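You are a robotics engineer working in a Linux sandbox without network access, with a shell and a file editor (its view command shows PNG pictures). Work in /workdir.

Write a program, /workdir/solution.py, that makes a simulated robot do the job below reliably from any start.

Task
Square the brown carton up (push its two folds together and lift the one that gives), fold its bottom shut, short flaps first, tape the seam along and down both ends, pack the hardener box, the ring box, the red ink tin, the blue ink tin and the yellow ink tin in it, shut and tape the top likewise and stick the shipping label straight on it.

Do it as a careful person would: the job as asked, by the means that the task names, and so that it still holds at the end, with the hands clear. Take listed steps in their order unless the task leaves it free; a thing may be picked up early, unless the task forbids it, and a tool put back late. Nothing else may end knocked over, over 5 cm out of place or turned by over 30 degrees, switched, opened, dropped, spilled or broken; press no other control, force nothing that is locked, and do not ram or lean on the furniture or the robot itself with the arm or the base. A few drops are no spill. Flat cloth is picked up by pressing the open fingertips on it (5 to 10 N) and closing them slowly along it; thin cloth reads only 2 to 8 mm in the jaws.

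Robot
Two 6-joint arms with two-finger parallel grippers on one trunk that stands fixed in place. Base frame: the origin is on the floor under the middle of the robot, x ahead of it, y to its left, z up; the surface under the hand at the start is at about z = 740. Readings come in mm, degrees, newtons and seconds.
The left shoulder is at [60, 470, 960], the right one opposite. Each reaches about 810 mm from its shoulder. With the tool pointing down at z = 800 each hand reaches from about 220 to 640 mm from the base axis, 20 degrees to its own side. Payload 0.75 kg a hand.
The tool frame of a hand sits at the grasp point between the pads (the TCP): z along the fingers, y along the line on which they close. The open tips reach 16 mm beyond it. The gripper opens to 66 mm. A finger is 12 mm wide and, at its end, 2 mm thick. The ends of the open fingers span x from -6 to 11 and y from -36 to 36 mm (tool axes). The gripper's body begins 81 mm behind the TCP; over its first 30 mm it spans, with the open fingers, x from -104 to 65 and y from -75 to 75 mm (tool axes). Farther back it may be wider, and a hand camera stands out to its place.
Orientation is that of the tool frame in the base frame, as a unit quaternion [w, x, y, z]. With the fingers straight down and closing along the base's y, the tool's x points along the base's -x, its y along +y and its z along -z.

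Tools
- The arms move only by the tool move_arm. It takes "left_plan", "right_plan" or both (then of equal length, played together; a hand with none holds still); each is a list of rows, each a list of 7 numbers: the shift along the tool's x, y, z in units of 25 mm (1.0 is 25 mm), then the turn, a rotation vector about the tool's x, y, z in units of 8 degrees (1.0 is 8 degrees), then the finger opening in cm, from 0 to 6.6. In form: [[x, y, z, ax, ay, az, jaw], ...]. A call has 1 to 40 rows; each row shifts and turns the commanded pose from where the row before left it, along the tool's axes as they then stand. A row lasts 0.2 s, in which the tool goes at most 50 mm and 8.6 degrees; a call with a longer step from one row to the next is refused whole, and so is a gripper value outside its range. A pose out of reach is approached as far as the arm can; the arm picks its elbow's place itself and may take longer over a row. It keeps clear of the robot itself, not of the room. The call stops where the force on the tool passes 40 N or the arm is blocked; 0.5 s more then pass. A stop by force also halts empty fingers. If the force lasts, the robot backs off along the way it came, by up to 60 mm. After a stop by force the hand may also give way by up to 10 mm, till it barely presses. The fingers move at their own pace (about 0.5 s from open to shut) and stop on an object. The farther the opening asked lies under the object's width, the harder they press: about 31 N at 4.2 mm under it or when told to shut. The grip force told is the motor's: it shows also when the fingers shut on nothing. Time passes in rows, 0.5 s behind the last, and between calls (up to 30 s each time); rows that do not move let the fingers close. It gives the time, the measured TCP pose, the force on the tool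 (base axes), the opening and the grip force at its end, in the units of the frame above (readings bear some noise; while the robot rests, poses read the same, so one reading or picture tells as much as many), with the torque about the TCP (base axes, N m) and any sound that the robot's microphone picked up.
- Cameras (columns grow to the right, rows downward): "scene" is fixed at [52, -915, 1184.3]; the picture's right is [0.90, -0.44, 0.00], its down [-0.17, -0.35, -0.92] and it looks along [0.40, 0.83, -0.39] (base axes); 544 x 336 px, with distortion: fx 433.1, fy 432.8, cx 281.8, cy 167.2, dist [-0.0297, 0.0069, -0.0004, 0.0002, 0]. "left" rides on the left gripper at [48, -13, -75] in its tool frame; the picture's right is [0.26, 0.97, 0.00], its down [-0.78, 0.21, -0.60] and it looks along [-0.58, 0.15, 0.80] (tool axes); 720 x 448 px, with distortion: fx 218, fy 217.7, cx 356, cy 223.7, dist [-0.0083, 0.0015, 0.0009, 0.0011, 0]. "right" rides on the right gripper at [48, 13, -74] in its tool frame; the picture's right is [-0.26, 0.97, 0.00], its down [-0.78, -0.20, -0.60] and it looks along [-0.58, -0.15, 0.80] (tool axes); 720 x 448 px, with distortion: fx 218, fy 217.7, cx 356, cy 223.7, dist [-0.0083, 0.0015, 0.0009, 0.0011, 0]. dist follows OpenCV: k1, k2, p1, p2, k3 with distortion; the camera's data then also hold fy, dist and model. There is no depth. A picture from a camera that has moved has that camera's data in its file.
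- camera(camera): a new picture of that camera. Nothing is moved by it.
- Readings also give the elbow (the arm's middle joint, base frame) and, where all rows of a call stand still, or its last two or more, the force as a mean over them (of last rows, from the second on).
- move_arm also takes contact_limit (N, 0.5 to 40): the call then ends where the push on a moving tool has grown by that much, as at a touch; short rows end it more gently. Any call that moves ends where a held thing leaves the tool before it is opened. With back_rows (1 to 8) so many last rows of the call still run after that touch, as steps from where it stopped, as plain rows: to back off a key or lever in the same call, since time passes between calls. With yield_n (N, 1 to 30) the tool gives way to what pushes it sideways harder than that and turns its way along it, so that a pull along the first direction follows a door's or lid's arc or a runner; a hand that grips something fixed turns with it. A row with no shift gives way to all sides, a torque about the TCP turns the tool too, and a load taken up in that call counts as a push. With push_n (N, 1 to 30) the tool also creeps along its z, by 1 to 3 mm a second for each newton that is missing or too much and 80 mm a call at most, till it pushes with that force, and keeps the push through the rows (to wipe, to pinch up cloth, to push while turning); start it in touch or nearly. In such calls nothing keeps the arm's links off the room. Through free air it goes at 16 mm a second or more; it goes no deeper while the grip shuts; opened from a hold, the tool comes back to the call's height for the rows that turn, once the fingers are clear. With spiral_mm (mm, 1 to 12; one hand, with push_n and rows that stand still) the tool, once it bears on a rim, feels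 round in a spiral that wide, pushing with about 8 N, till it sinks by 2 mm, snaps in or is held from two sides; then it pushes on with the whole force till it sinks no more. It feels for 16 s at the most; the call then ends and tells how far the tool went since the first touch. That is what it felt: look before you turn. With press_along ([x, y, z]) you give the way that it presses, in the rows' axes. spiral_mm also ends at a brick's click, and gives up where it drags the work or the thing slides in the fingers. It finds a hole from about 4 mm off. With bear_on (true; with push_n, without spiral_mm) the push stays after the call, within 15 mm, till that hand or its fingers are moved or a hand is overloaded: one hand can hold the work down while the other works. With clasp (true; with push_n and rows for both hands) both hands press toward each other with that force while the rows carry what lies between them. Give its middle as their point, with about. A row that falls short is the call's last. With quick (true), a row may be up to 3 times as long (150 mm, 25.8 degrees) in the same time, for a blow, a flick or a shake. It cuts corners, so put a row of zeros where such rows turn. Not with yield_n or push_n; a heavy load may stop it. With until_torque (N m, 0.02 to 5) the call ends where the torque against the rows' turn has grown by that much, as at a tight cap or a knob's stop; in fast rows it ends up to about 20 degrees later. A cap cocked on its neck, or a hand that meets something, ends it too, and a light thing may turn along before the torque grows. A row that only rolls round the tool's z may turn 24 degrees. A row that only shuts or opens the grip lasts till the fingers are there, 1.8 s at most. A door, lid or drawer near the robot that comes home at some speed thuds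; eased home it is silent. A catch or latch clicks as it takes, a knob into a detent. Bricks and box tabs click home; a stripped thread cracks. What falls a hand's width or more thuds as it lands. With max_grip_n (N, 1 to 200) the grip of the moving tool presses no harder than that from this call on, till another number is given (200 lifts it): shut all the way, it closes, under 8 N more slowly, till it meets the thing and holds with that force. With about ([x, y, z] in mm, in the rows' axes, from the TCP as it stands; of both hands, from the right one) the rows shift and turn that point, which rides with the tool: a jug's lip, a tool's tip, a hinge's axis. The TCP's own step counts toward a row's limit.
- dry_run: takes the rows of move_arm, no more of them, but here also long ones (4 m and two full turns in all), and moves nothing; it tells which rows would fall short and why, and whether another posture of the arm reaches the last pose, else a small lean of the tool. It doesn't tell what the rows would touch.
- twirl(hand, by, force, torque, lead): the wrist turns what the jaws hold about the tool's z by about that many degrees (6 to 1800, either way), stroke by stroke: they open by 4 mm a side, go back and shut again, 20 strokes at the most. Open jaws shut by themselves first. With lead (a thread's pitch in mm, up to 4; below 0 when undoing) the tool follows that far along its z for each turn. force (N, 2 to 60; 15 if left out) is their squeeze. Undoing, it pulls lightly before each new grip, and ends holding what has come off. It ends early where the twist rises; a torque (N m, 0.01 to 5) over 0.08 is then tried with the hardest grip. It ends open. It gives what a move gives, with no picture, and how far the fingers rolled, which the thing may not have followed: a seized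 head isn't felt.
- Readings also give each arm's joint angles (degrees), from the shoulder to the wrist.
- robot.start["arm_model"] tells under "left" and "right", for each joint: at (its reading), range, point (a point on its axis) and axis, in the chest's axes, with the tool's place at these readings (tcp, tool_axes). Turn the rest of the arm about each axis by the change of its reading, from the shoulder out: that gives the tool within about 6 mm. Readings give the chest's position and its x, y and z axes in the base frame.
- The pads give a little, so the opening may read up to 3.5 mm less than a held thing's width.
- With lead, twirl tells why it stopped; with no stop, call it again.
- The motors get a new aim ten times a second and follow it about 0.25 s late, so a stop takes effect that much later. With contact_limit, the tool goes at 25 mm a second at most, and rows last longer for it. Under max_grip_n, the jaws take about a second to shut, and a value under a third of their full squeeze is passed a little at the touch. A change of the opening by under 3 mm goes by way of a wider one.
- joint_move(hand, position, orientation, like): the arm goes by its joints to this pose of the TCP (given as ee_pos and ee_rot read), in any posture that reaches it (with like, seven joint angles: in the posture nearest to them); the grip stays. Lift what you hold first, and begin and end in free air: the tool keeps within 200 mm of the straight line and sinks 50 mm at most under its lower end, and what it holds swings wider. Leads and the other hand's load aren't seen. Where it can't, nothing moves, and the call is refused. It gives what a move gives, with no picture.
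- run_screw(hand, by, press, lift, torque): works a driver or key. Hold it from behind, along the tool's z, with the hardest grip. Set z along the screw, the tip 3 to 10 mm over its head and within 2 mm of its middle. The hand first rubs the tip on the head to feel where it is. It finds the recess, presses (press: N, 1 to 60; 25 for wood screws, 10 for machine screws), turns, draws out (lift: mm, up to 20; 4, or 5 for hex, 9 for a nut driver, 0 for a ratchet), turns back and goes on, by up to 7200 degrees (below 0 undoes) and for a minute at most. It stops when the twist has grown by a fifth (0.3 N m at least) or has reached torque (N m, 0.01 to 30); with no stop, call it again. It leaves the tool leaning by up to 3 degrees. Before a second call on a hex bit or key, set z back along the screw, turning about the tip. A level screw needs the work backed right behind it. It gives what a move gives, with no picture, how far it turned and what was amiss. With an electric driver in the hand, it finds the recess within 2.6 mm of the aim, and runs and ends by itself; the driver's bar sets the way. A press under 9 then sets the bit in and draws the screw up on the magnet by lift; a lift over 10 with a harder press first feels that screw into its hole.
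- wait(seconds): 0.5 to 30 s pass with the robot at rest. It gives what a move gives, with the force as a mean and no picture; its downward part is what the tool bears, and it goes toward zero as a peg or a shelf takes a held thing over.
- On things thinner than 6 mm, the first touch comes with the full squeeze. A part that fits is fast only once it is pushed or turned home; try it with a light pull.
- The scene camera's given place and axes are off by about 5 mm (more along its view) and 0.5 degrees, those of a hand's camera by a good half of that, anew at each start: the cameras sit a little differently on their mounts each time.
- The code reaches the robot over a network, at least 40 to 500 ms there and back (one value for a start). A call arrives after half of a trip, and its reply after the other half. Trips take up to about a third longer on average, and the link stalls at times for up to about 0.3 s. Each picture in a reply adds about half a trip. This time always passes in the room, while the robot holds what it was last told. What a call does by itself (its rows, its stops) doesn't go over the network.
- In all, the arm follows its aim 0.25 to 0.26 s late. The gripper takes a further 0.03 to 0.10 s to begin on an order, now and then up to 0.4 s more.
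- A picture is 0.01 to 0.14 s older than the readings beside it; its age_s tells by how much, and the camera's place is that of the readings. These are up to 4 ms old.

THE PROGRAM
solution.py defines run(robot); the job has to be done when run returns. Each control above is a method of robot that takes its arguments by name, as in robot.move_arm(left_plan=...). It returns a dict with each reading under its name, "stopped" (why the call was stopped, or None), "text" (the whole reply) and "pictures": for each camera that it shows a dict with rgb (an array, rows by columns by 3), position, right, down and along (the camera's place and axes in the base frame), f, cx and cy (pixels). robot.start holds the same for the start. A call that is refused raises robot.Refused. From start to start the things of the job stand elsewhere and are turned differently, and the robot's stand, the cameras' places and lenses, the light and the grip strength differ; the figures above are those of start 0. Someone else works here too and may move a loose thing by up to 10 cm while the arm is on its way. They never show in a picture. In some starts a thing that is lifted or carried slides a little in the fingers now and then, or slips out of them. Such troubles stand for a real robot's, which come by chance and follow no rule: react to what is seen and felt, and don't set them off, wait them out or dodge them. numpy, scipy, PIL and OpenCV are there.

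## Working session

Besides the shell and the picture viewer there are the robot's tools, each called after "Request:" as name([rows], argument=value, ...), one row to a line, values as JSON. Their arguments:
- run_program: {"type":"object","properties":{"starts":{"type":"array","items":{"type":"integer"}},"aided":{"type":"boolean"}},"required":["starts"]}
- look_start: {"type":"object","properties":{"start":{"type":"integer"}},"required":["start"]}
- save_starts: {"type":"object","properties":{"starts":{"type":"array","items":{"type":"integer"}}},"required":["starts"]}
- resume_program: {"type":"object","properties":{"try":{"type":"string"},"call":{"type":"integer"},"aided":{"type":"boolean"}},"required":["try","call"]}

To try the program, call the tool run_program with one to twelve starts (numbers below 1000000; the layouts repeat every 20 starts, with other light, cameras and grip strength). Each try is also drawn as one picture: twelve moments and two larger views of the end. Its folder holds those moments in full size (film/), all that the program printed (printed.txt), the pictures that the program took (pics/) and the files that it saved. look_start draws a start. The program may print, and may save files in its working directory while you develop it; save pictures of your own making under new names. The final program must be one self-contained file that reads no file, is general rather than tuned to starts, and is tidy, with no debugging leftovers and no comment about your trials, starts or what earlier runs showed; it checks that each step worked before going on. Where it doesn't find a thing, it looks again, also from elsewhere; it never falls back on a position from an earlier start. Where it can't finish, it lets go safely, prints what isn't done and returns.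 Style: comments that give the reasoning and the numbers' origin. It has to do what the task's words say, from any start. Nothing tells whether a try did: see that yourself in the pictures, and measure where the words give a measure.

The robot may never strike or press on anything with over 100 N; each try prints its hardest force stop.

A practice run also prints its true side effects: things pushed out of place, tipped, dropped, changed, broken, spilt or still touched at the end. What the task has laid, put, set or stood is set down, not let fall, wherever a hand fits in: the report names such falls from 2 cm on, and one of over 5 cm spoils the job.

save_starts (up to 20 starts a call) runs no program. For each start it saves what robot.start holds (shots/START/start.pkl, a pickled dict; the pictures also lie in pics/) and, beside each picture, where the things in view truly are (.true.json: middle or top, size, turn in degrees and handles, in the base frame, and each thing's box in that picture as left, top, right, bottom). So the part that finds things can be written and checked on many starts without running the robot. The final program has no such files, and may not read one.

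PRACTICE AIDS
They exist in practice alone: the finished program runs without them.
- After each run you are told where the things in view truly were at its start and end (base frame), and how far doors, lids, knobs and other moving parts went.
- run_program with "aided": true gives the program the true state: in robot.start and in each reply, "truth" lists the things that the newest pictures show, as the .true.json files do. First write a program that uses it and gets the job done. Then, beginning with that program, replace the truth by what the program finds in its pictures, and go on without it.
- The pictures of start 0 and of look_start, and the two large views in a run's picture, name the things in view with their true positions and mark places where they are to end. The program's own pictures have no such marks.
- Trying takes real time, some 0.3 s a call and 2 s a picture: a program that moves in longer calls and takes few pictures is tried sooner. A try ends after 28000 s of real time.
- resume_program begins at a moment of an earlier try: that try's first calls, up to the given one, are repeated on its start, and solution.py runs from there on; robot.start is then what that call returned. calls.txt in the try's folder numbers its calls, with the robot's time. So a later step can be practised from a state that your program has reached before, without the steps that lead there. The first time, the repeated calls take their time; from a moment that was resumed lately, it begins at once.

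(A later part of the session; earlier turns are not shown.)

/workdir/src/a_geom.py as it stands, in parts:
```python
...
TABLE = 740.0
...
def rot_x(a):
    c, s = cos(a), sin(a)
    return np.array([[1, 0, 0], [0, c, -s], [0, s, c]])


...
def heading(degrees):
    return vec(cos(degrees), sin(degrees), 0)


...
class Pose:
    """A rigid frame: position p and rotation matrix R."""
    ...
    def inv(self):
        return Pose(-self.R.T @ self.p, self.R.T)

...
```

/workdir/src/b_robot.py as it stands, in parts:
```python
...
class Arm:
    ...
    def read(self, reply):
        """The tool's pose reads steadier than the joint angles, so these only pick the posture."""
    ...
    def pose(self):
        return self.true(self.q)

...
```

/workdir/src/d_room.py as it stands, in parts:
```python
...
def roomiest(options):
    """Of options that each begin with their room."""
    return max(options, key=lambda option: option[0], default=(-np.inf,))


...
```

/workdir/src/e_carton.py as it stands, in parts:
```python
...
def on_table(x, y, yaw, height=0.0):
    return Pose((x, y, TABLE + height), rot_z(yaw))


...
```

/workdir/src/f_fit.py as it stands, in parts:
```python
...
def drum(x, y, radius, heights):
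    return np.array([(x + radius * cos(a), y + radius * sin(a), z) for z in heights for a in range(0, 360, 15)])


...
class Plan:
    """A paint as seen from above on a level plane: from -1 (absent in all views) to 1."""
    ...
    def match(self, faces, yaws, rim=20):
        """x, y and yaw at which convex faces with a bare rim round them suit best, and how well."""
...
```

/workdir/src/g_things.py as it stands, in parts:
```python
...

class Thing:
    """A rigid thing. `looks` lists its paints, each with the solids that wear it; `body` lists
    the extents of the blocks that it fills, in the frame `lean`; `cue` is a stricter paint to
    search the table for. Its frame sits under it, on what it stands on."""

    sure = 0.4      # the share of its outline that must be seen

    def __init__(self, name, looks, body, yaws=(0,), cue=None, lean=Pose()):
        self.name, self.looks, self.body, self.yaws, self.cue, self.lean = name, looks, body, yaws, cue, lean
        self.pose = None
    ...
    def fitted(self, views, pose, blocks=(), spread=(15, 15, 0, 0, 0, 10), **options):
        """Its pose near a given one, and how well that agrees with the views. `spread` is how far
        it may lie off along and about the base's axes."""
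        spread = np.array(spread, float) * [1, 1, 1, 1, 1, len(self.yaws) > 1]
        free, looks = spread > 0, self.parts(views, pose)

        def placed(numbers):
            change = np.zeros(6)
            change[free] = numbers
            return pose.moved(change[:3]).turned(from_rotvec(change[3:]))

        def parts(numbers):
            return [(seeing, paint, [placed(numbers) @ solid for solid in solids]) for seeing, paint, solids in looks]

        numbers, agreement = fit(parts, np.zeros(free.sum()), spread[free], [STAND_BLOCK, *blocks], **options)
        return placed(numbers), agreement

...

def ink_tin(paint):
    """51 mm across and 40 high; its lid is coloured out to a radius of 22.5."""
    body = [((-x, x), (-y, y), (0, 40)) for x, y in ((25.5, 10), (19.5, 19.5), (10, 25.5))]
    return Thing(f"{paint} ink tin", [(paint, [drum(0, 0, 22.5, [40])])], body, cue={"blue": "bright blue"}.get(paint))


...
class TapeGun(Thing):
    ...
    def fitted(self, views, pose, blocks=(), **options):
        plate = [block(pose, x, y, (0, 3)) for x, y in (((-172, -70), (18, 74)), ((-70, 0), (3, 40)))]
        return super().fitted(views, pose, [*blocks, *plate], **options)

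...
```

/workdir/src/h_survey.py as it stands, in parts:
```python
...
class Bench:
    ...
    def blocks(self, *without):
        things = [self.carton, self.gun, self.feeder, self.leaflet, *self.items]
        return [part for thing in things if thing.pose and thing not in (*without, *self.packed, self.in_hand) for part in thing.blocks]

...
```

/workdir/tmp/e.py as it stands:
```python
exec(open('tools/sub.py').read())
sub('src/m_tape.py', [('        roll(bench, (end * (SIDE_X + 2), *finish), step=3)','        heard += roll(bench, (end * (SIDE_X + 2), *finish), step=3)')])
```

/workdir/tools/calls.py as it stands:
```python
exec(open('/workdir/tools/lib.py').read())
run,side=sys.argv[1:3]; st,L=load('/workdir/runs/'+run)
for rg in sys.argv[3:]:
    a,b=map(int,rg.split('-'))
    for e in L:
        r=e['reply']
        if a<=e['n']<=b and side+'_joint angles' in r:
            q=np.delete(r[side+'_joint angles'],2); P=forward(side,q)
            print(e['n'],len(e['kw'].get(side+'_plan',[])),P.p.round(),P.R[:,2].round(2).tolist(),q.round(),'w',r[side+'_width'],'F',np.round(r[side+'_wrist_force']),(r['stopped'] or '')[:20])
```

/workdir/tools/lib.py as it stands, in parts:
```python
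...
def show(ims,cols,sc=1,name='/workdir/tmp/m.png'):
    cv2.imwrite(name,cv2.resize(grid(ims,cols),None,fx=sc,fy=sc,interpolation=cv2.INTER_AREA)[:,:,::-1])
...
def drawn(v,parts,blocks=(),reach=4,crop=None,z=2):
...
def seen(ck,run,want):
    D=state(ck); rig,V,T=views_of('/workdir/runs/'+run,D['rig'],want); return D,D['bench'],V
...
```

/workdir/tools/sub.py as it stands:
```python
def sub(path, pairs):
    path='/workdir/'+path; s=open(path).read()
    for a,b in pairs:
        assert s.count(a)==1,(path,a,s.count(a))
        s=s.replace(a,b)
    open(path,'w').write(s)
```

```bash
cd /workdir; awk -F'[][ ]' '$2>=362 && $2<=385' runs/090_start65/dev.txt | cut -c1-200; sed -n 365,374p runs/090_start65/calls.txt; python3 tools/calls.py 090_start65 left 364-384; grep -h -E "(ink tin|ring box|hardener box|label feeder|tape gun) 0\.[0-3]" runs/08[289]_*/dev.txt runs/090_*/dev.txt | wc -l;  grep -E "\. (\w+ ink tin|ring box|hardener box|label feeder|tape gun|carton) 0\.[0-3]\w \[ ?-?[0-9.]+ +-?[0-9.]+ +-?[0-9.]+ *\]" runs/08[289]_*/dev.txt runs/090_*/dev.txt | grep -v start63 | cut -c1-150
```

```text
[362 758s]  . carton 0.85 [355.   3. -30.   1.   1.   1. -27. -24.]
[362 758s] seen: L err[-2.9  1.8  4.8] F[ 2. -2.  1.] w66 R err[-2.   0.5 -1.2] F[4. 2. 0.] w66
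[362 758s] CHECKPOINT flared wall=949
[362 758s]  . look 19.72 [ 15. -20. 125.  47.  62. -83.]
[363 762s]  . look 19.20 [56. 28. 50.  0. 94. -1.]
[366 764s]  . carton 0.91 [355.   2. -30.   1.   1.   1. -27. -27.]
[366 764s] seen: L err[-0.   0.3 -0.2] F[-3.  6. -4.] w66 R err[-2.8  0.3  2.2] F[2. 1. 0.] w66
[366 764s]  . pack the carton 7.64
[366 764s]  . take ring box 13.47
[368 770s]  . ring box 0.69 [ 1.5 -3.4  0. ]
[374 781s]  . take ring box 13.99
[376 782s]  . ring box 0.05 [ 3.3 -6.6  0. ]
[376 782s]  . look 19.54 [  9. -16. 122.   2.  45.  -4.]
[378 786s]  . find 1.00 P[502. 371. 740.]z[0.0, 0.0, 1.0]y-39
[378 786s]  . take ring box 13.59
[380 788s]  . ring box 0.71 [ 4.2 -3.   0. ]
[384 795s]  . way in 5.51 20.00 90.00
365 764.6 s camera
366 765.2 s camera
367 770.4 s move_arm
368 770.7 s camera
369 772.4 s move_arm
370 774.1 s move_arm
371 775.3 s move_arm
372 778.4 s move_arm
373 779.8 s move_arm
374 781.3 s move_arm
364 7 [ 345.   41. 1062.] [0.07, -0.12, -0.99] [56. 28. 49.  0. 95. -1.] w 66.0 F [-3.  6. -4.] 
367 14 [565. 372. 842.] [0.27, -0.21, -0.94] [  7.  30.  92.  16.  42. -42.] w 66.0 F [ 1. -1.  1.] 
369 3 [565. 367. 795.] [0.27, -0.22, -0.94] [  7.  35.  93.  19.  35. -52.] w 66.0 F [0. 0. 2.] 
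370 4 [566. 366. 765.] [0.27, -0.22, -0.94] [  8.  39.  93.  21.  32. -54.] w 66.0 F [-2. -1.  3.] 
371 2 [568. 367. 763.] [0.27, -0.21, -0.94] [  8.  40.  93.  20.  32. -54.] w 66.0 F [-5.  1.  2.] 
372 1 [570. 367. 763.] [0.27, -0.21, -0.94] [  8.  40.  93.  20.  31. -54.] w 0.0 F [-2.  0.  1.] 
373 1 [569. 366. 762.] [0.27, -0.21, -0.94] [  8.  40.  93.  20.  32. -54.] w 66.0 F [-2.  0.  2.] 
374 3 [565. 370. 840.] [0.26, -0.21, -0.94] [  7.  30.  92.  15.  42. -41.] w 66.0 F [-0.  0. -3.] 
375 1 [567. 367. 842.] [0.26, -0.21, -0.94] [  8.  30.  92.  15.  42. -42.] w 66.0 F [-4.  1.  1.] 
377 8 [ 418.  410. 1014.] [0.49, -0.1, -0.86] [  9. -16. 121.   2.  45.  -4.] w 66.0 F [4. 0. 1.] 
379 6 [501. 371. 843.] [0.27, -0.21, -0.94] [  8.  20. 109.  18.  35. -45.] w 66.0 F [-4.  0.  0.] 
381 3 [505. 368. 794.] [0.26, -0.22, -0.94] [  9.  27. 109.  22.  28. -55.] w 66.0 F [-2.  0.  0.] 
382 4 [506. 367. 763.] [0.27, -0.22, -0.94] [  9.  32. 109.  26.  24. -60.] w 66.0 F [1. 0. 2.] 
383 1 [505. 368. 762.] [0.27, -0.22, -0.94] [  9.  32. 109.  26.  24. -60.] w 54.7 F [0. 1. 3.] 
384 5 [507. 368. 825.] [0.26, -0.21, -0.94] [  9.  23. 108.  19.  33. -51.] w 54.7 F [-0.  1. -4.] 
123
runs/082_start35/dev.txt:[421 708s]  . yellow ink tin 0.28 [ 21.7  49.7 -45.8]
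runs/082_start36/dev.txt:[395 731s]  . ring box 0.36 [ 36.2 -37.6 -44.8]
runs/082_start37/dev.txt:[419 712s]  . yellow ink tin 0.17 [ 22.3  45.5 -45.8]
runs/082_start37/dev.txt:[441 746s]  . yellow ink tin 0.00 [ 24.   48.  -45.8]
runs/082_start38/dev.txt:[466 794s]  . yellow ink tin 0.05 [ 24.8  46.  -45.8]
runs/082_start39/dev.txt:[35 69s]  . red ink tin 0.00 [0. 0. 0.]
runs/082_start39/dev.txt:[408 686s]  . yellow ink tin 0.38 [ 22.5  52.1 -45.8]
runs/082_start39/dev.txt:[430 720s]  . yellow ink tin 0.00 [ 24.   48.  -45.8]
runs/082_start51/dev.txt:[34 70s]  . red ink tin 0.00 [0. 0. 0.]
runs/082_start51/dev.txt:[568 1107s]  . yellow ink tin 0.39 [ 20.3  48.6 -45.8]
runs/082_start52/dev.txt:[493 888s]  . yellow ink tin 0.16 [ 23.   47.2 -45.8]
runs/082_start53/dev.txt:[414 774s]  . blue ink tin 0.00 [0. 0. 0.]
runs/082_start53/dev.txt:[484 892s]  . blue ink tin 0.33 [-21.    4.6 -45.8]
runs/082_start53/dev.txt:[484 892s]  . yellow ink tin 0.29 [ 20.2  44.  -45.8]
runs/088_start40/dev.txt:[374 645s]  . red ink tin 0.00 [0. 0. 0.]
runs/088_start40/dev.txt:[472 777s]  . red ink tin 0.33 [-18.  -49.6 -45.8]
runs/088_start40/dev.txt:[472 777s]  . blue ink tin 0.33 [-19.7   5.  -45.8]
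runs/088_start41/dev.txt:[398 685s]  . ring box 0.36 [ 42.  -32.2 -44.8]
runs/088_start41/dev.txt:[421 722s]  . ring box 0.29 [ 41.1 -32.3 -44.8]
runs/088_start41/dev.txt:[444 756s]  . ring box 0.35 [ 41.3 -32.5 -44.8]
runs/088_start42/dev.txt:[437 779s]  . blue ink tin 0.33 [-20.5  -0.9 -45.8]
runs/088_start43/dev.txt:[342 613s]  . ring box 0.14 [ 42.7 -36.2 -44.8]
runs/088_start43/dev.txt:[364 647s]  . ring box 0.04 [ 43.2 -32.9 -44.8]
runs/088_start43/dev.txt:[386 678s]  . ring box 0.08 [ 42.5 -32.9 -44.8]
runs/088_start43/dev.txt:[411 716s]  . ring box 0.13 [ 42.9 -34.2 -44.8]
runs/088_start43/dev.txt:[435 749s]  . ring box 0.06 [ 42.5 -33.  -44.8]
runs/088_start43/dev.txt:[435 749s]  . yellow ink tin 0.05 [ 28.   47.3 -45.8]
runs/088_start44/dev.txt:[406 669s]  . blue ink tin 0.00 [ 24.    3.  -45.8]
runs/088_start44/dev.txt:[453 737s]  . red ink tin 0.25 [ 25.7 -54.6 -45.8]
runs/088_start44/dev.txt:[453 737s]  . blue ink tin 0.00 [ 24.    3.  -45.8]
runs/088_start45/dev.txt:[35 76s]  . blue ink tin 0.00 [0. 0. 0.]
runs/088_start45/dev.txt:[519 904s]  . yellow ink tin 0.00 [ 24.   48.  -45.8]
runs/088_start46/dev.txt:[449 731s]  . yellow ink tin 0.32 [ 22.8  50.4 -45.8]
runs/088_start47/dev.txt:[426 807s]  . ring box 0.39 [ 44.9 -33.4 -44.8]
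runs/088_start48/dev.txt:[367 590s]  . ring box 0.19 [ 43.3 -33.  -44.8]
runs/088_start48/dev.txt:[391 623s]  . ring box 0.04 [ 37.1 -30.9 -44.8]
runs/088_start48/dev.txt:[413 652s]  . ring box 0.00 [ 37.  -33.  -44.8]
runs/088_start48/dev.txt:[441 686s]  . ring box 0.00 [ 37.  -33.  -44.8]
runs/088_start48/dev.txt:[464 717s]  . ring box 0.00 [ 37.  -33.  -44.8]
runs/088_start48/dev.txt:[464 717s]  . blue ink tin 0.00 [-21.7   2.4 -45.8]
runs/088_start48/dev.txt:[464 717s]  . yellow ink tin 0.33 [ 21.7  48.6 -45.8]
runs/088_start54/dev.txt:[350 609s]  . blue ink tin 0.00 [0. 0. 0.]
runs/089_start55/dev.txt:[333 641s]  . ring box 0.30 [ 42.6 -35.8 -44.8]
runs/089_start55/dev.txt:[355 675s]  . ring box 0.04 [ 37.  -36.2 -44.8]
runs/089_start55/dev.txt:[378 710s]  . ring box 0.05 [ 36.9 -36.4 -44.8]
runs/089_start55/dev.txt:[414 762s]  . ring box 0.00 [ 37.  -33.  -44.8]
runs/089_start55/dev.txt:[437 794s]  . ring box 0.00 [ 37.  -33.  -44.8]
runs/089_start55/dev.txt:[437 794s]  . yellow ink tin 0.32 [ 24.4  47.5 -45.8]
runs/089_start56/dev.txt:[55 118s]  . red ink tin 0.00 [0. 0. 0.]
runs/089_start56/dev.txt:[430 904s]  . ring box 0.35 [-27.1 -39.6 -44.8]
runs/089_start56/dev.txt:[477 991s]  . blue ink tin 0.25 [ 33.1  -1.9 -45.8]
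runs/089_start56/dev.txt:[500 1030s]  . red ink tin 0.00 [ 25.5 -55.6 -45.8]
runs/089_start56/dev.txt:[500 1030s]  . blue ink tin 0.00 [ 22.3   4.1 -45.8]
runs/089_start58/dev.txt:[343 602s]  . red ink tin 0.08 [ 2.2 -3.4  0. ]
runs/089_start58/dev.txt:[437 732s]  . blue ink tin 0.33 [-21.2   1.8 -45.8]
runs/089_start58/dev.txt:[437 732s]  . yellow ink tin 0.33 [ 21.3  47.5 -45.8]
runs/089_start60/dev.txt:[56 110s]  . red ink tin 0.00 [0. 0. 0.]
runs/089_start60/dev.txt:[60 119s]  . red ink tin 0.38 [ 1.3 -1.1  0. ]
runs/089_start60/dev.txt:[64 125s]  . red ink tin 0.38 [ 1.3 -0.3  0. ]
runs/089_start60/dev.txt:[412 877s]  . ring box 0.32 [ 38.6 -31.  -44.8]
runs/089_start60/dev.txt:[435 917s]  . ring box 0.33 [ 39.  -33.9 -44.8]
runs/089_start60/dev.txt:[457 952s]  . ring box 0.30 [ 38.3 -27.9 -44.8]
runs/089_start60/dev.txt:[479 991s]  . ring box 0.38 [ 38.3 -28.7 -44.8]
runs/089_start60/dev.txt:[479 991s]  . yellow ink tin 0.38 [ 24.3  49.2 -45.8]
runs/089_start60/dev.txt:[503 1031s]  . ring box 0.38 [ 38.5 -32.9 -44.8]
runs/089_start60/dev.txt:[503 1031s]  . blue ink tin 0.33 [-21.5   2.8 -45.8]
runs/089_start60/dev.txt:[503 1031s]  . yellow ink tin 0.00 [ 24.   48.  -45.8]
runs/089_start60/dev.txt:[553 1131s]  . tape gun 0.10 [-5.5 -2.6  0. ]
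runs/089_start61/dev.txt:[430 731s]  . yellow ink tin 0.39 [ 20.8  45.2 -45.8]
runs/089_start62/dev.txt:[430 851s]  . yellow ink tin 0.16 [ 23.7  48.3 -45.8]
runs/089_start71/dev.txt:[455 772s]  . yellow ink tin 0.28 [ 18.8  48.5 -45.8]
runs/089_start73/dev.txt:[36 91s]  . red ink tin 0.13 [-0.6  0.4  0. ]
runs/089_start73/dev.txt:[476 970s]  . ring box 0.39 [ 40.5 -34.9 -44.8]
runs/089_start74/dev.txt:[416 701s]  . blue ink tin 0.33 [-19.5   5.  -45.8]
runs/090_start64/dev.txt:[54 91s]  . blue ink tin 0.00 [0. 0. 0.]
runs/090_start64/dev.txt:[397 672s]  . ring box 0.37 [ 41.8 -33.6 -44.8]
runs/090_start64/dev.txt:[420 706s]  . ring box 0.31 [ 41.3 -34.6 -44.8]
runs/090_start64/dev.txt:[442 736s]  . ring box 0.28 [ 41.1 -33.2 -44.8]
runs/090_start64/dev.txt:[442 736s]  . red ink tin 0.33 [-23.3 -49.1 -45.8]
runs/090_start64/dev.txt:[442 736s]  . blue ink tin 0.33 [-22.3   5.4 -45.8]
runs/090_start64/dev.txt:[442 736s]  . yellow ink tin 0.05 [ 23.1  51.1 -45.8]
runs/090_start65/dev.txt:[376 782s]  . ring box 0.05 [ 3.3 -6.6  0. ]
runs/090_start65/dev.txt:[491 985s]  . ring box 0.38 [-42.  -35.3 -44.8]
runs/090_start65/dev.txt:[491 985s]  . red ink tin 0.00 [ 18.8 -49.5 -45.8]
runs/090_start65/dev.txt:[491 985s]  . blue ink tin 0.00 [ 25.7   3.8 -45.8]
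runs/090_start66/dev.txt:[460 868s]  . yellow ink tin 0.25 [ 24.3  51.  -45.8]
runs/090_start67/dev.txt:[409 713s]  . yellow ink tin 0.00 [0. 0. 0.]
runs/090_start67/dev.txt:[452 775s]  . red ink tin 0.33 [-23.9 -50.9 -45.8]
runs/090_start67/dev.txt:[452 775s]  . blue ink tin 0.17 [-22.2   4.3 -45.8]
runs/090_start68/dev.txt:[54 96s]  . blue ink tin 0.00 [0. 0. 0.]
runs/090_start68/dev.txt:[425 753s]  . ring box 0.30 [-30.4 -34.5 -44.8]
runs/090_start68/dev.txt:[460 800s]  . ring box 0.38 [-30.2 -34.7 -44.8]
runs/090_start68/dev.txt:[483 834s]  . ring box 0.25 [-37.4 -35.3 -44.8]
runs/090_start68/dev.txt:[505 864s]  . ring box 0.17 [-37.5 -33.4 -44.8]
runs/090_start68/dev.txt:[505 864s]  . red ink tin 0.00 [ 22.4 -53.  -45.8]
runs/090_start68/dev.txt:[505 864s]  . blue ink tin 0.00 [ 26.8  -2.1 -45.8]
runs/090_start68/dev.txt:[505 864s]  . yellow ink tin 0.05 [-18.6  46.9 -45.8]
runs/090_start70/dev.txt:[443 857s]  . yellow ink tin 0.28 [ 22.4  50.1 -45.8]
runs/090_start76/dev.txt:[35 69s]  . red ink tin 0.00 [0. 0. 0.]
runs/090_start76/dev.txt:[423 737s]  . ring box 0.28 [ 41.2 -30.1 -44.8]
runs/090_start76/dev.txt:[447 772s]  . ring box 0.00 [ 37.  -33.  -44.8]
runs/090_start76/dev.txt:[471 806s]  . ring box 0.25 [ 38.9 -32.7 -44.8]
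runs/090_start77/dev.txt:[347 746s]  . ring box 0.35 [ 39.4 -32.8 -44.8]
runs/090_start77/dev.txt:[349 751s]  . red ink tin 0.08 [11.   1.4  0. ]
runs/090_start77/dev.txt:[374 794s]  . ring box 0.12 [ 46.6 -37.8 -44.8]
runs/090_start77/dev.txt:[396 830s]  . ring box 0.05 [ 37.2 -27.9 -44.8]
runs/090_start77/dev.txt:[398 836s]  . yellow ink tin 0.30 [0.8 2.5 0. ]
runs/090_start77/dev.txt:[424 888s]  . ring box 0.05 [ 37.  -32.2 -44.8]
runs/090_start77/dev.txt:[448 928s]  . ring box 0.00 [ 37.  -33.  -44.8]
runs/090_start77/dev.txt:[448 928s]  . red ink tin 0.33 [-20.8 -48.9 -45.8]
runs/090_start77/dev.txt:[448 928s]  . blue ink tin 0.00 [-21.8   2.8 -45.8]
runs/090_start79/dev.txt:[73 121s]  . ring box 0.00 [0. 0. 0.]
runs/090_start79/dev.txt:[445 774s]  . blue ink tin 0.33 [-19.6   4.5 -45.8]
runs/090_start79/dev.txt:[445 774s]  . yellow ink tin 0.11 [ 23.5  48.5 -45.8]
```

```bash
cd /workdir; cat src/n_pack.py src/p_job.py; sed -n 84,95p src/h_survey.py
```

```text
# ----------------------------------------------------------------------------------------------
# Packing
# ----------------------------------------------------------------------------------------------

FLARE = -56     # bent out so far, the long flaps let the hand's cameras in
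FLOOR = BOARD / 2 - SHORT_HINGE
# As they are creased, the top short flaps sweep both ends of the carton: they pass a tin within
# 50 mm of the middle and the ring box within 68. So the items go into the middle, the hardener box
# on two of the tins. In the order of Bench.items: x, y, height, and the tilt that the edges of the
# bottom flaps give them.
SLOTS = [(37, -33, 0, -8), (-25, -50, -1, 5), (-24, 3, -1, 5), (24, 48, -1, -6), (-13, -12, 38, 5)]


def slot_pose(slot, mirror):
    """An item's pose in the carton's frame."""
    x, y, height, tilt = slot
    return Pose((mirror[0] * x, mirror[1] * y, FLOOR + height), rot_y(mirror[0] * tilt))


def sidestep(bench, item, place):
    """How far to the side of its slot a tin comes down, so as to keep 11 mm off the walls and off
    its neighbours as they were seen: the hand strays by up to 8."""
    blocks = [*Carton(Pose()).rim, *(part for other in bench.packed for part in other.blocks)]
    steps = [vec(x, y, 0) for x, y in product(range(-12, 13, 3), repeat=2)] if item in bench.tins else [np.zeros(3)]
    return max(steps, key=lambda step: min(gap_to_blocks(np.r_[place @ (20 * Z) + step, item.size[1] / 2][None], blocks), 11)
               - np.linalg.norm(step) / 4)


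def over_rim(slot):
    """How far above its slot an item is clear of the flaps."""
    return LONG_HINGE + FLAP + 20 - FLOOR - slot[2]


def ways_in(bench, carton, item, slot, mirror, grasps=None):
    """Ways to lower an item into a slot: room, the grasp, the item's pose there, joint angles above."""
    arm, options, rim = bench.rig.left, [], carton.rim
    blocks, opening = [*bench.blocks(bench.carton, *bench.items), *rim], item.size[1] + RELEASE
    contents = [block(carton.pose @ other.pose, *extents) for other in bench.packed for extents in other.body]
    hand, place = hand_balls("left", opening), slot_pose(slot, mirror)
    sideways = sidestep(bench, item, place)
    for grasp in grasps or [item_grasp(item, lean, 0) for lean in range(2, 39, 6)]:
        for turn in range(0, 360, 15) if item in bench.tins else (90, 270):
            pose = place @ Pose(R=rot_z(turn))
            way = [carton.pose @ pose.moved(off) @ grasp for off in (sideways + over_rim(slot) * Z, sideways + 7 * Z, 0)]
            balls = np.column_stack([way[-1] @ hand[:, :3], hand[:, 3]])
            if gap_to_blocks(balls, rim) > -5:
                room, q = ease(arm, way, blocks, opening)
                # A finger may graze a neighbour, which gives way.
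                room = min(room, 14, gap_to_blocks(balls, contents) + 8)
                options.append((room - np.abs(q - arm.q).max() / 200, grasp, pose, q))
    return options


def unpacked(bench):
    return [(item, slot) for item, slot in zip(bench.items, SLOTS) if item not in bench.packed]


def packing_plan(bench, carton):
    """The room to pack what is left, and which way round the slots are best laid."""
    mirrors = [bench.mirror] if bench.packed else product((1, -1), repeat=2)
    return roomiest((min(roomiest(ways_in(bench, carton, item, slot, mirror))[0] for item, slot in unpacked(bench)), mirror)
                    for mirror in mirrors)


def packing_places(bench):
    """Places where the left hand can pack the carton, each after its room."""
    carton, options, places = bench.carton.but(upper=np.zeros(4)), [], []
    next_place = taping_place(bench, carton)
    for place in product(range(300, 425, 20), range(-70, 40, 15), (-10, -20, -30)):
        flared = carton.but(upper=(0, 0, FLARE, FLARE)).at(*place)
        # Farther than 565 mm from its shoulder, the hand cannot lean as it must.
        too_far = max(np.linalg.norm(place[:2] - SHOULDER["left"][:2]) - 565, 0)
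        room = min(footing(bench, flared) - 5, pinch_plan(bench, [flared, carton.at(*next_place)])[0], 10 - too_far / 4)
        options.append((room - np.linalg.norm(place - vec(340, -10, -20)) / 40, place))
    for room, place in sorted(options, reverse=True)[:6]:
        upright = carton.at(*place)
        places.append((min(room, long_flap_plan(bench, upright, FLARE)[0],
                           packing_plan(bench, upright.but(upper=(0, 0, -25, -25)))[0]), place))
    return places


def turn_upright(bench):
    """Turn the carton over on to its taped bottom."""
    if not bench.carton.lower[0]:
        bench.carton = Carton(bench.carton.pose @ Pose(R=rot_y(180)), lower=(90,) * 4)
    carton, places = bench.carton, packing_places(bench)
    for _ in range(4):
        plans, (start, tilt) = [], tilt_of(bench.carton, Y)
        for (room, place), tilt in product(places, (180, -180) if abs(tilt) > 170 else [tilt]):
            plan = turn_plan(bench, turning(carton, start, tilt, Y, place), FLANK_OF,
                             range(-60, 61, 15), [(-33, 33), (-20, 33), (-33, 20), (-10, 25), (20, 33)])
            plans.append((min(room, plan[0]) + (room + plan[0]) / 10, *plan[1:]))
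        if turn_over(bench, Y, *best(plans, "turn the carton upright", -5)):
            return
    raise Trouble("the carton could not be turned upright")


def flare(bench):
    for _ in range(3):
        if max(bench.carton.upper[2:]) > -16:
            bend_long_flaps(bench, FLARE)


def pack_item(bench, item, slot):
    """Once packed, its pose is kept in the carton's frame. If it does not go in, it is put aside."""
    rig, arm, mirror = bench.rig, bench.rig.left, bench.mirror
    options = ways_in(bench, bench.carton, item, slot, mirror)
    pick(bench, item, {round(lean_of(option[1])) for option in options if option[0] > roomiest(options)[0] - 3})
    for _ in range(3):
        grasp = bench.item_grasp
        room, *way = roomiest(ways_in(bench, bench.carton, item, slot, mirror, [grasp]))
        note("way in", (room, lean_of(grasp), way and way[1].yaw))
        if room < -4:
            break
        _, pose, q = way
        travel(rig, bench.blocks(), left=q - arm.error(q))
        if lost(bench):
            return
        views = [rig.look(camera) for camera in rig.mounts]
        sight_held(bench, views[0])
        slid = max(np.linalg.norm(bench.item_grasp.p - grasp.p), abs(lean_of(bench.item_grasp) - lean_of(grasp)))
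        if bench.carton_stayed(views) and slid < 6:
            frame = bench.carton.pose
            if set_down(bench, frame @ pose, frame.R @ sidestep(bench, item, pose)):
                item.pose = pose
                bench.packed.append(item)
                return
    put_aside(bench)


def look_inside(bench):
    """From above, the left hand sees best where the carton and its contents are."""
    rig, middle = bench.rig, bench.carton.pose.p
    rig.left.jaw = OPEN
    above = bench.view_from(rig.left, middle, homeward(rig.left, middle), 8, 350)
    carton = bench.sight_standing((0.5, 0.5, 8, 8), [above, rig.look("right")])
    for item in bench.packed:
        blocks = [block(carton.pose @ other.pose, *extents) for other in bench.packed if other is not item for extents in other.body]
        pose, agreement = item.fitted([above], carton.pose @ item.pose, [*blocks, *carton.rim], reaches=(9, 5, 3))
        note(item.name, (agreement, carton.pose.inv() @ pose.p))
        if agreement > 0.5:
            item.pose = carton.pose.inv() @ pose


def watch_carton(bench):
    """The right hand watches from where it is out of the left one's way."""
    rig = bench.rig
    rig.right.jaw = OPEN
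    travel(rig, bench.blocks(), right=bench.viewpoint(rig.right, bench.carton.pose.p, -100, 45, 450, balls_of(rig.left)))
    look_inside(bench)


def pack(bench):
    watch_carton(bench)
    if unpacked(bench):
        plan = packing_plan(bench, bench.carton)
        if plan[0] < 0:
            move_carton(bench, *best(packing_places(bench), "pack the carton", -4))
            watch_carton(bench)
            plan = packing_plan(bench, bench.carton)
        bench.mirror, = best([plan], "pack the carton", -4)
    for item, slot in unpacked(bench):
        for _ in range(3):
            if item not in bench.packed:
                pack_item(bench, item, slot)
                look_inside(bench)
        if item not in bench.packed:
            raise Trouble(f"the {item.name} could not be packed")


# ----------------------------------------------------------------------------------------------
# The job
# ----------------------------------------------------------------------------------------------

def shut_short_flaps(bench):
    """If the second pinch feels wrong too, the long flaps will show whether the short ones are in."""
    for _ in range(3):
        if fold_short_flaps(bench, taping_place(bench, bench.carton)) and min(bench.carton.upper[:2]) > 70:
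            return


def shut_long_flaps(bench):
    """From 36 degrees on, the open fingers can span both flaps and hold them down."""
    for _ in range(3):
        if min(bench.carton.upper[2:]) > 37:
            return
        bend_long_flaps(bench, 89)
    if min(bench.carton.upper[2:]) < 34:
        raise Trouble("the long flaps do not shut")


def tape_end(bench):
    """The first strip counts if its two tails were both heard and seen, a later one if either."""
    first = True
    for _ in range(5):
        if bench.tails_heard is None:
            if taping_room(bench, bench.carton, GUN_SWUNG[1])[0] < -2:
                move_carton(bench, taping_place(bench, bench.carton))
            shut_long_flaps(bench)
            take_gun(bench)
            tape_seam(bench)
            put_gun_back(bench)
        if bench.tails_heard is not None:
            holding, seen = tape_shown(bench)
            heard, bench.tails_heard = bench.tails_heard, None
            if holding and (heard and seen if first else heard or seen):
                return
            first = False
    raise Trouble("the tape does not hold the seam")


def tidy_up(bench):
    for _ in range(3):
        if bench.gun_hangs or bench.gun_fallen and not bench.rig.right.load:
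            take_gun(bench)
        if not bench.rig.right.load:
            return
        put_gun_back(bench)


def let_go(bench):
    """After trouble: ease off, draw both hands up, and set down what they still hold."""
    rig = bench.rig
    for arm in rig.arms.values():
        arm.bias = np.zeros(6)
        if arm.held is None and not arm.load:
            arm.jaw = min(arm.width + 20, OPEN)
        with suppress(Trouble):
            rig.move(**{arm.side: arm.pose}, step=8)
            for _ in range(4):
                if gap_to_blocks(balls_of(arm), [TABLE_BLOCK, *bench.blocks(bench.gun)]) < 25:
                    rig.move(**{arm.side: arm.goal.ahead(-12).moved(30 * Z)}, step=10)
    for _ in range(3):      # a thing may slip again while it is being put down
        with suppress(Trouble):
            if bench.in_hand and not lost(bench):
                put_aside(bench)
        with suppress(Trouble):
            if rig.right.load and not holds_gun(rig.right):
                find_fallen_gun(bench)
            if rig.right.load or bench.tails_heard is not None:
                tidy_up(bench)
        if not (bench.in_hand or rig.right.load):
            return


STEPS = [("finding the things", Bench.survey), ("making room", clear_space), ("squaring the carton up", square_up),
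         ("turning its bottom up", stand_on_end), ("folding the bottom's short flaps", shut_short_flaps),
         ("folding its long flaps", shut_long_flaps), ("taping the bottom", tape_end),
         ("turning the carton upright", turn_upright), ("opening it wide", flare), ("packing the five items", pack),
         ("folding the top's short flaps", shut_short_flaps), ("folding its long flaps", shut_long_flaps),
         ("taping the top", tape_end), ("laying the label on", place_label), ("pressing it on straight", press_label),
         ("putting the tape gun back", tidy_up)]


def done(bench, step):
    """Each step goes on from where things stand, so after trouble it can be tried again."""
    for _ in range(6):
        try:
            step(bench)
            return True
        except Trouble as trouble:
            print(f"Trouble: {trouble}.")
            trace()
            let_go(bench)
    return False


def run(robot):
    bench = Bench(Rig(robot))
    for k, (_, step) in enumerate(STEPS):
        if not done(bench, step):
            print("Not done: " + ", ".join(name for name, _ in STEPS[k:]) + ".")
            return
    print("The carton is packed, taped at bottom and top, and labelled.")
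WALL = 155.0                # a partition runs along the table's left edge, this far from it
SIGHT = rot_y(-8) @ Z       # the middle of the part of a hand's picture that the fingers leave free


class Bench:
    """What is where on the table."""

    def __init__(self, rig):
        self.rig = rig
        self.hardener = small_box("hardener box", "orange", 120, 36, 32)
        self.ring_box = small_box("ring box", "green", 75, 56, 24)
        self.tins = [ink_tin(paint) for paint in ("red", "blue", "yellow")]
```

```bash
cd /workdir; cat exp/gd3.py; cat src/a_geom.py | sed -n 1,110p; python3 - <<'E'
import cv2
im=cv2.imread('/workdir/runs/090_start63/c036_left.png')[0:130,240:370]
im2=cv2.imread('/workdir/runs/090_start63/c044_left.png')[70:200,320:450]
im3=cv2.imread('/workdir/runs/090_start63/c038_left.png')[70:200,320:450]
import numpy as np
cv2.imwrite('/workdir/tmp/m.png',cv2.resize(np.hstack([im,im2,im3]),None,fx=3,fy=3,interpolation=cv2.INTER_CUBIC))
E
```

```text
RESUME="075_start3/ck_fallen1.pkl"; Thing.but=lambda s,**k:s
def gtrue(tag):
    if MOCK: return
    rig=DEV['rig']; b=DEV['bench']; t=rig.robot.truth['red tape gun']; P=b.gun.pose
    say('GUN',tag,'true',t['centre'],t['yaw'],t['tilt'],'age',rig.robot.n-t['n'],'| err',P@vec(-141.5,46,29)-DEV['G']@vec(*t['centre']),'%.0f %.0f'%(P.yaw,np.degrees(np.arccos(P.R[2,2]))))
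_find=Bench.find
def _f(b,t,**a):
    _find(b,t,**a); gtrue('found')
Bench.find=_f
def main(bench):
    done(bench,tidy_up); gtrue('end')
import copy
import re
from contextlib import suppress
from itertools import product

import cv2
import numpy as np
from scipy.optimize import least_squares
from scipy.spatial.transform import Rotation

# ----------------------------------------------------------------------------------------------
# Geometry. Lengths are in mm, angles in degrees, in the robot's base frame unless said otherwise.
# ----------------------------------------------------------------------------------------------

X, Y, Z = np.eye(3)
TABLE = 740.0


def vec(*numbers):
    return np.array(numbers, float)


def unit(v):
    v = np.asarray(v, float)
    return v / np.linalg.norm(v)


def rot(axis, degrees):
    return Rotation.from_rotvec(unit(axis) * np.radians(degrees)).as_matrix()


def rotvec(R):
    return np.degrees(Rotation.from_matrix(R).as_rotvec())


def from_rotvec(degrees):
    return Rotation.from_rotvec(np.radians(degrees)).as_matrix()


def cos(degrees):
    return np.cos(np.radians(degrees))


def sin(degrees):
    return np.sin(np.radians(degrees))


def atan2(y, x):
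    return np.degrees(np.arctan2(y, x))


def rot_x(a):
    c, s = cos(a), sin(a)
    return np.array([[1, 0, 0], [0, c, -s], [0, s, c]])


def rot_y(a):
    c, s = cos(a), sin(a)
    return np.array([[c, 0, s], [0, 1, 0], [-s, 0, c]])


def rot_z(a):
    c, s = cos(a), sin(a)
    return np.array([[c, -s, 0], [s, c, 0], [0, 0, 1]])


def wrap(degrees, period=360.0):
    return (degrees + period / 2) % period - period / 2


def heading(degrees):
    return vec(cos(degrees), sin(degrees), 0)


def axes(z, x):
    """The orientation whose z is `z` and whose x lies as near to `x` as it can."""
    z = unit(z)
    x = unit(np.asarray(x, float) - z * np.dot(x, z))
    return np.column_stack([x, np.cross(z, x), z])


class Pose:
    """A rigid frame: position p and rotation matrix R."""

    def __init__(self, p=(0, 0, 0), R=np.eye(3)):
        self.p = np.array(p, float)
        self.R = np.array(R, float)

    def __matmul__(self, other):
        if isinstance(other, Pose):
            return Pose(self.p + self.R @ other.p, self.R @ other.R)
        return np.asarray(other, float) @ self.R.T + self.p

    def inv(self):
        return Pose(-self.R.T @ self.p, self.R.T)

    def moved(self, shift):
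        return Pose(self.p + shift, self.R)

    def ahead(self, mm):
        """Shifted along its own z: for a tool, along the fingers."""
        return Pose(self.p + mm * self.R[:, 2], self.R)

    def turned(self, R, about=None):
        about = self.p if about is None else about
        return Pose(about + R @ (self.p - about), R @ self.R)

    def toward(self, other, part):
        return Pose(self.p + part * (other.p - self.p),
                    self.R @ from_rotvec(part * rotvec(self.R.T @ other.R)))
```

View /workdir/tmp/m.png

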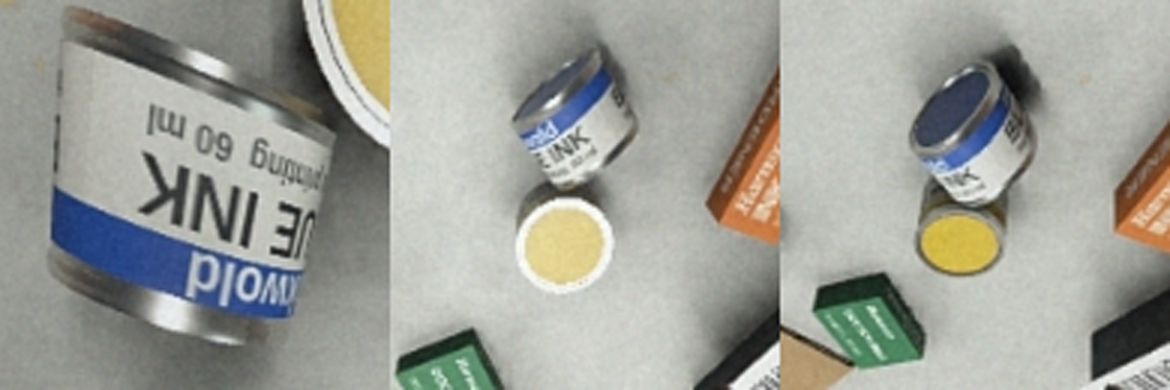

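```bash
cd /workdir; python3 - <<'E'
exec(open('tools/sub.py').read())
sub('src/g_things.py',[
('''def ink_tin(paint):
    """51 mm across and 40 high; its lid is coloured out to a radius of 22.5."""
    body = [((-x, x), (-y, y), (0, 40)) for x, y in ((25.5, 10), (19.5, 19.5), (10, 25.5))]
    return Thing(f"{paint} ink tin", [(paint, [drum(0, 0, 22.5, [40])])], body, cue={"blue": "bright blue"}.get(paint))
''','''LID = drum(0, 0, 22.5, [40])
BAND = [np.array([25.5 * heading(a + end) + z * Z for end in (-15, 15) for z in (26, 34.5)]) for a in range(0, 360, 30)]


class InkTin(Thing):
    """51 mm across and 40 high. Its colour is on its lid and on a band round it."""

    def __init__(self, paint):
        body = [((-x, x), (-y, y), (0, 40)) for x, y in ((25.5, 10), (19.5, 19.5), (10, 25.5))]
        super().__init__(f"{paint} ink tin", [(paint, [LID])], body, cue={"blue": "bright blue"}.get(paint, paint))

    def parts(self, views, pose):
        if upright(pose):
            return super().parts(views, pose)
        faces = [(LID, Z), *((piece, piece.mean(0) * (1, 1, 0)) for piece in BAND)]
        return [([view], self.looks[0][0], [face for face, out in faces if (pose.inv() @ view.pose.p - face[0]) @ out > 0] or [LID])
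                for view in views]

    def sought(self, views, blocks=(), **area):
        """After a fall it may lie on its side; the top of its band then shows where."""
        options = [super().sought(views, blocks, **area)[::-1]]
        if options[0][0] < 0.6:
            (x, y, _), _ = Plan(views, self.cue, TABLE + 48, blocks=blocks, **area).match([drum(0, 0, 4, [0])], [0], rim=12)
            for yaw in range(0, 360, 40):
                lying = on_table(x, y, yaw) @ Pose((0, 30, 25.5), rot_x(90))
                for reaches in ((15, 9, 5), (5, 3)):
                    lying, agreement = self.fitted(views, lying, blocks, spread=(15, 15, 0, 0, 0, 20), reaches=reaches)
                options.append((agreement - 0.15, lying))
        return roomiest(options)[::-1]
'''),
('''[1, 1, 1, 1, 1, len(self.yaws) > 1]''','''[1, 1, 1, 1, 1, len(self.yaws) > 1 or not upright(pose)]'''),
('''class Thing:
''','''def upright(pose):
    return pose.R[2, 2] > 0.5


class Thing:
''')])
sub('src/h_survey.py',[('ink_tin(paint)','InkTin(paint)')])
E
cat > tmp/ly.py <<'E'
exec(open('/workdir/tools/lib.py').read())
import time
D,b,V=seen('090_start63/ck_survey.pkl','090_start63',{36,38,40,42,44,46,67,69,71,73,75})
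t=InkTin('blue'); ims=[]
for vs in [[v] for v in V[1:]]+[V[1:3],V[1:6]]:
    t0=time.time(); p,a=t.sought(vs,b.blocks(b.tins[1]),x=(90,530),y=(-220,380))
    print([v.n for v in vs],p@(20*Z),p.R[:,2].round(2).tolist(),round(a,2),round(time.time()-t0,1))
    ims.append(drawn(vs[0],[x[1:] for x in t.parts(vs[:1],p)],crop=90,z=3))
show(ims,6)
# upright ones must stay upright
for c,k in (('red',0),('yellow',2)):
  for v in V[1:6]:
    t=InkTin(c); ar=dict(x=(90,530),y=(-220,380)); bl=b.blocks(b.tins[k],b.tins[1]); p0,a0=Thing.sought(t,[v],bl,**ar); p,a=t.sought([v],bl,**ar); print(c,v.n,round(a0,2),p@(20*Z),upright(p),round(a,2))
E
python3 tmp/ly.py
```

```text
[38] [352.3 129.4 765.5] [-1.0, 0.01, 0.0] 0.79 0.5
[40] [352.4 130.5 765.5] [-1.0, -0.02, 0.0] 0.77 0.5
[42] [353.1 130.1 765.5] [-1.0, -0.03, 0.0] 0.65 0.5
[44] [331.9 130.2 765.5] [1.0, 0.03, 0.0] 0.85 0.5
[46] [332.  130.1 765.5] [1.0, 0.0, 0.0] 0.85 0.5
[67] [352.6 129.2 765.5] [-1.0, 0.01, 0.0] 0.79 0.5
[69] [352.2 129.9 765.5] [-1.0, -0.02, 0.0] 0.8 0.5
[71] [353.3 130.1 765.5] [-1.0, -0.03, 0.0] 0.72 0.5
[73] [331.9 130.8 765.5] [1.0, 0.04, 0.0] 0.77 0.5
[75] [332.3 134.  765.5] [1.0, 0.03, 0.0] 0.5 0.4
[38, 40] [352.4 129.9 765.5] [-1.0, -0.0, 0.0] 0.78 0.8
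[38, 40, 42, 44, 46] [352.5 130.1 765.5] [-1.0, -0.0, 0.0] 0.58 1.9
red 38 1.0 [330.8 -39.6 760. ] True 1.0
red 40 1.0 [331.4 -41.  760. ] True 1.0
red 42 1.0 [331.8 -37.9 760. ] True 1.0
red 44 1.0 [331.1 -43.  760. ] True 1.0
red 46 1.0 [331.6 -41.8 760. ] True 1.0
yellow 38 1.0 [396.   91.8 760. ] True 1.0
yellow 40 1.0 [396.8  92.8 760. ] True 1.0
yellow 42 1.0 [397.   91.6 760. ] True 1.0
yellow 44 1.0 [396.5  91.2 760. ] True 1.0
yellow 46 0.96 [396.6  91.  760. ] True 0.96
```

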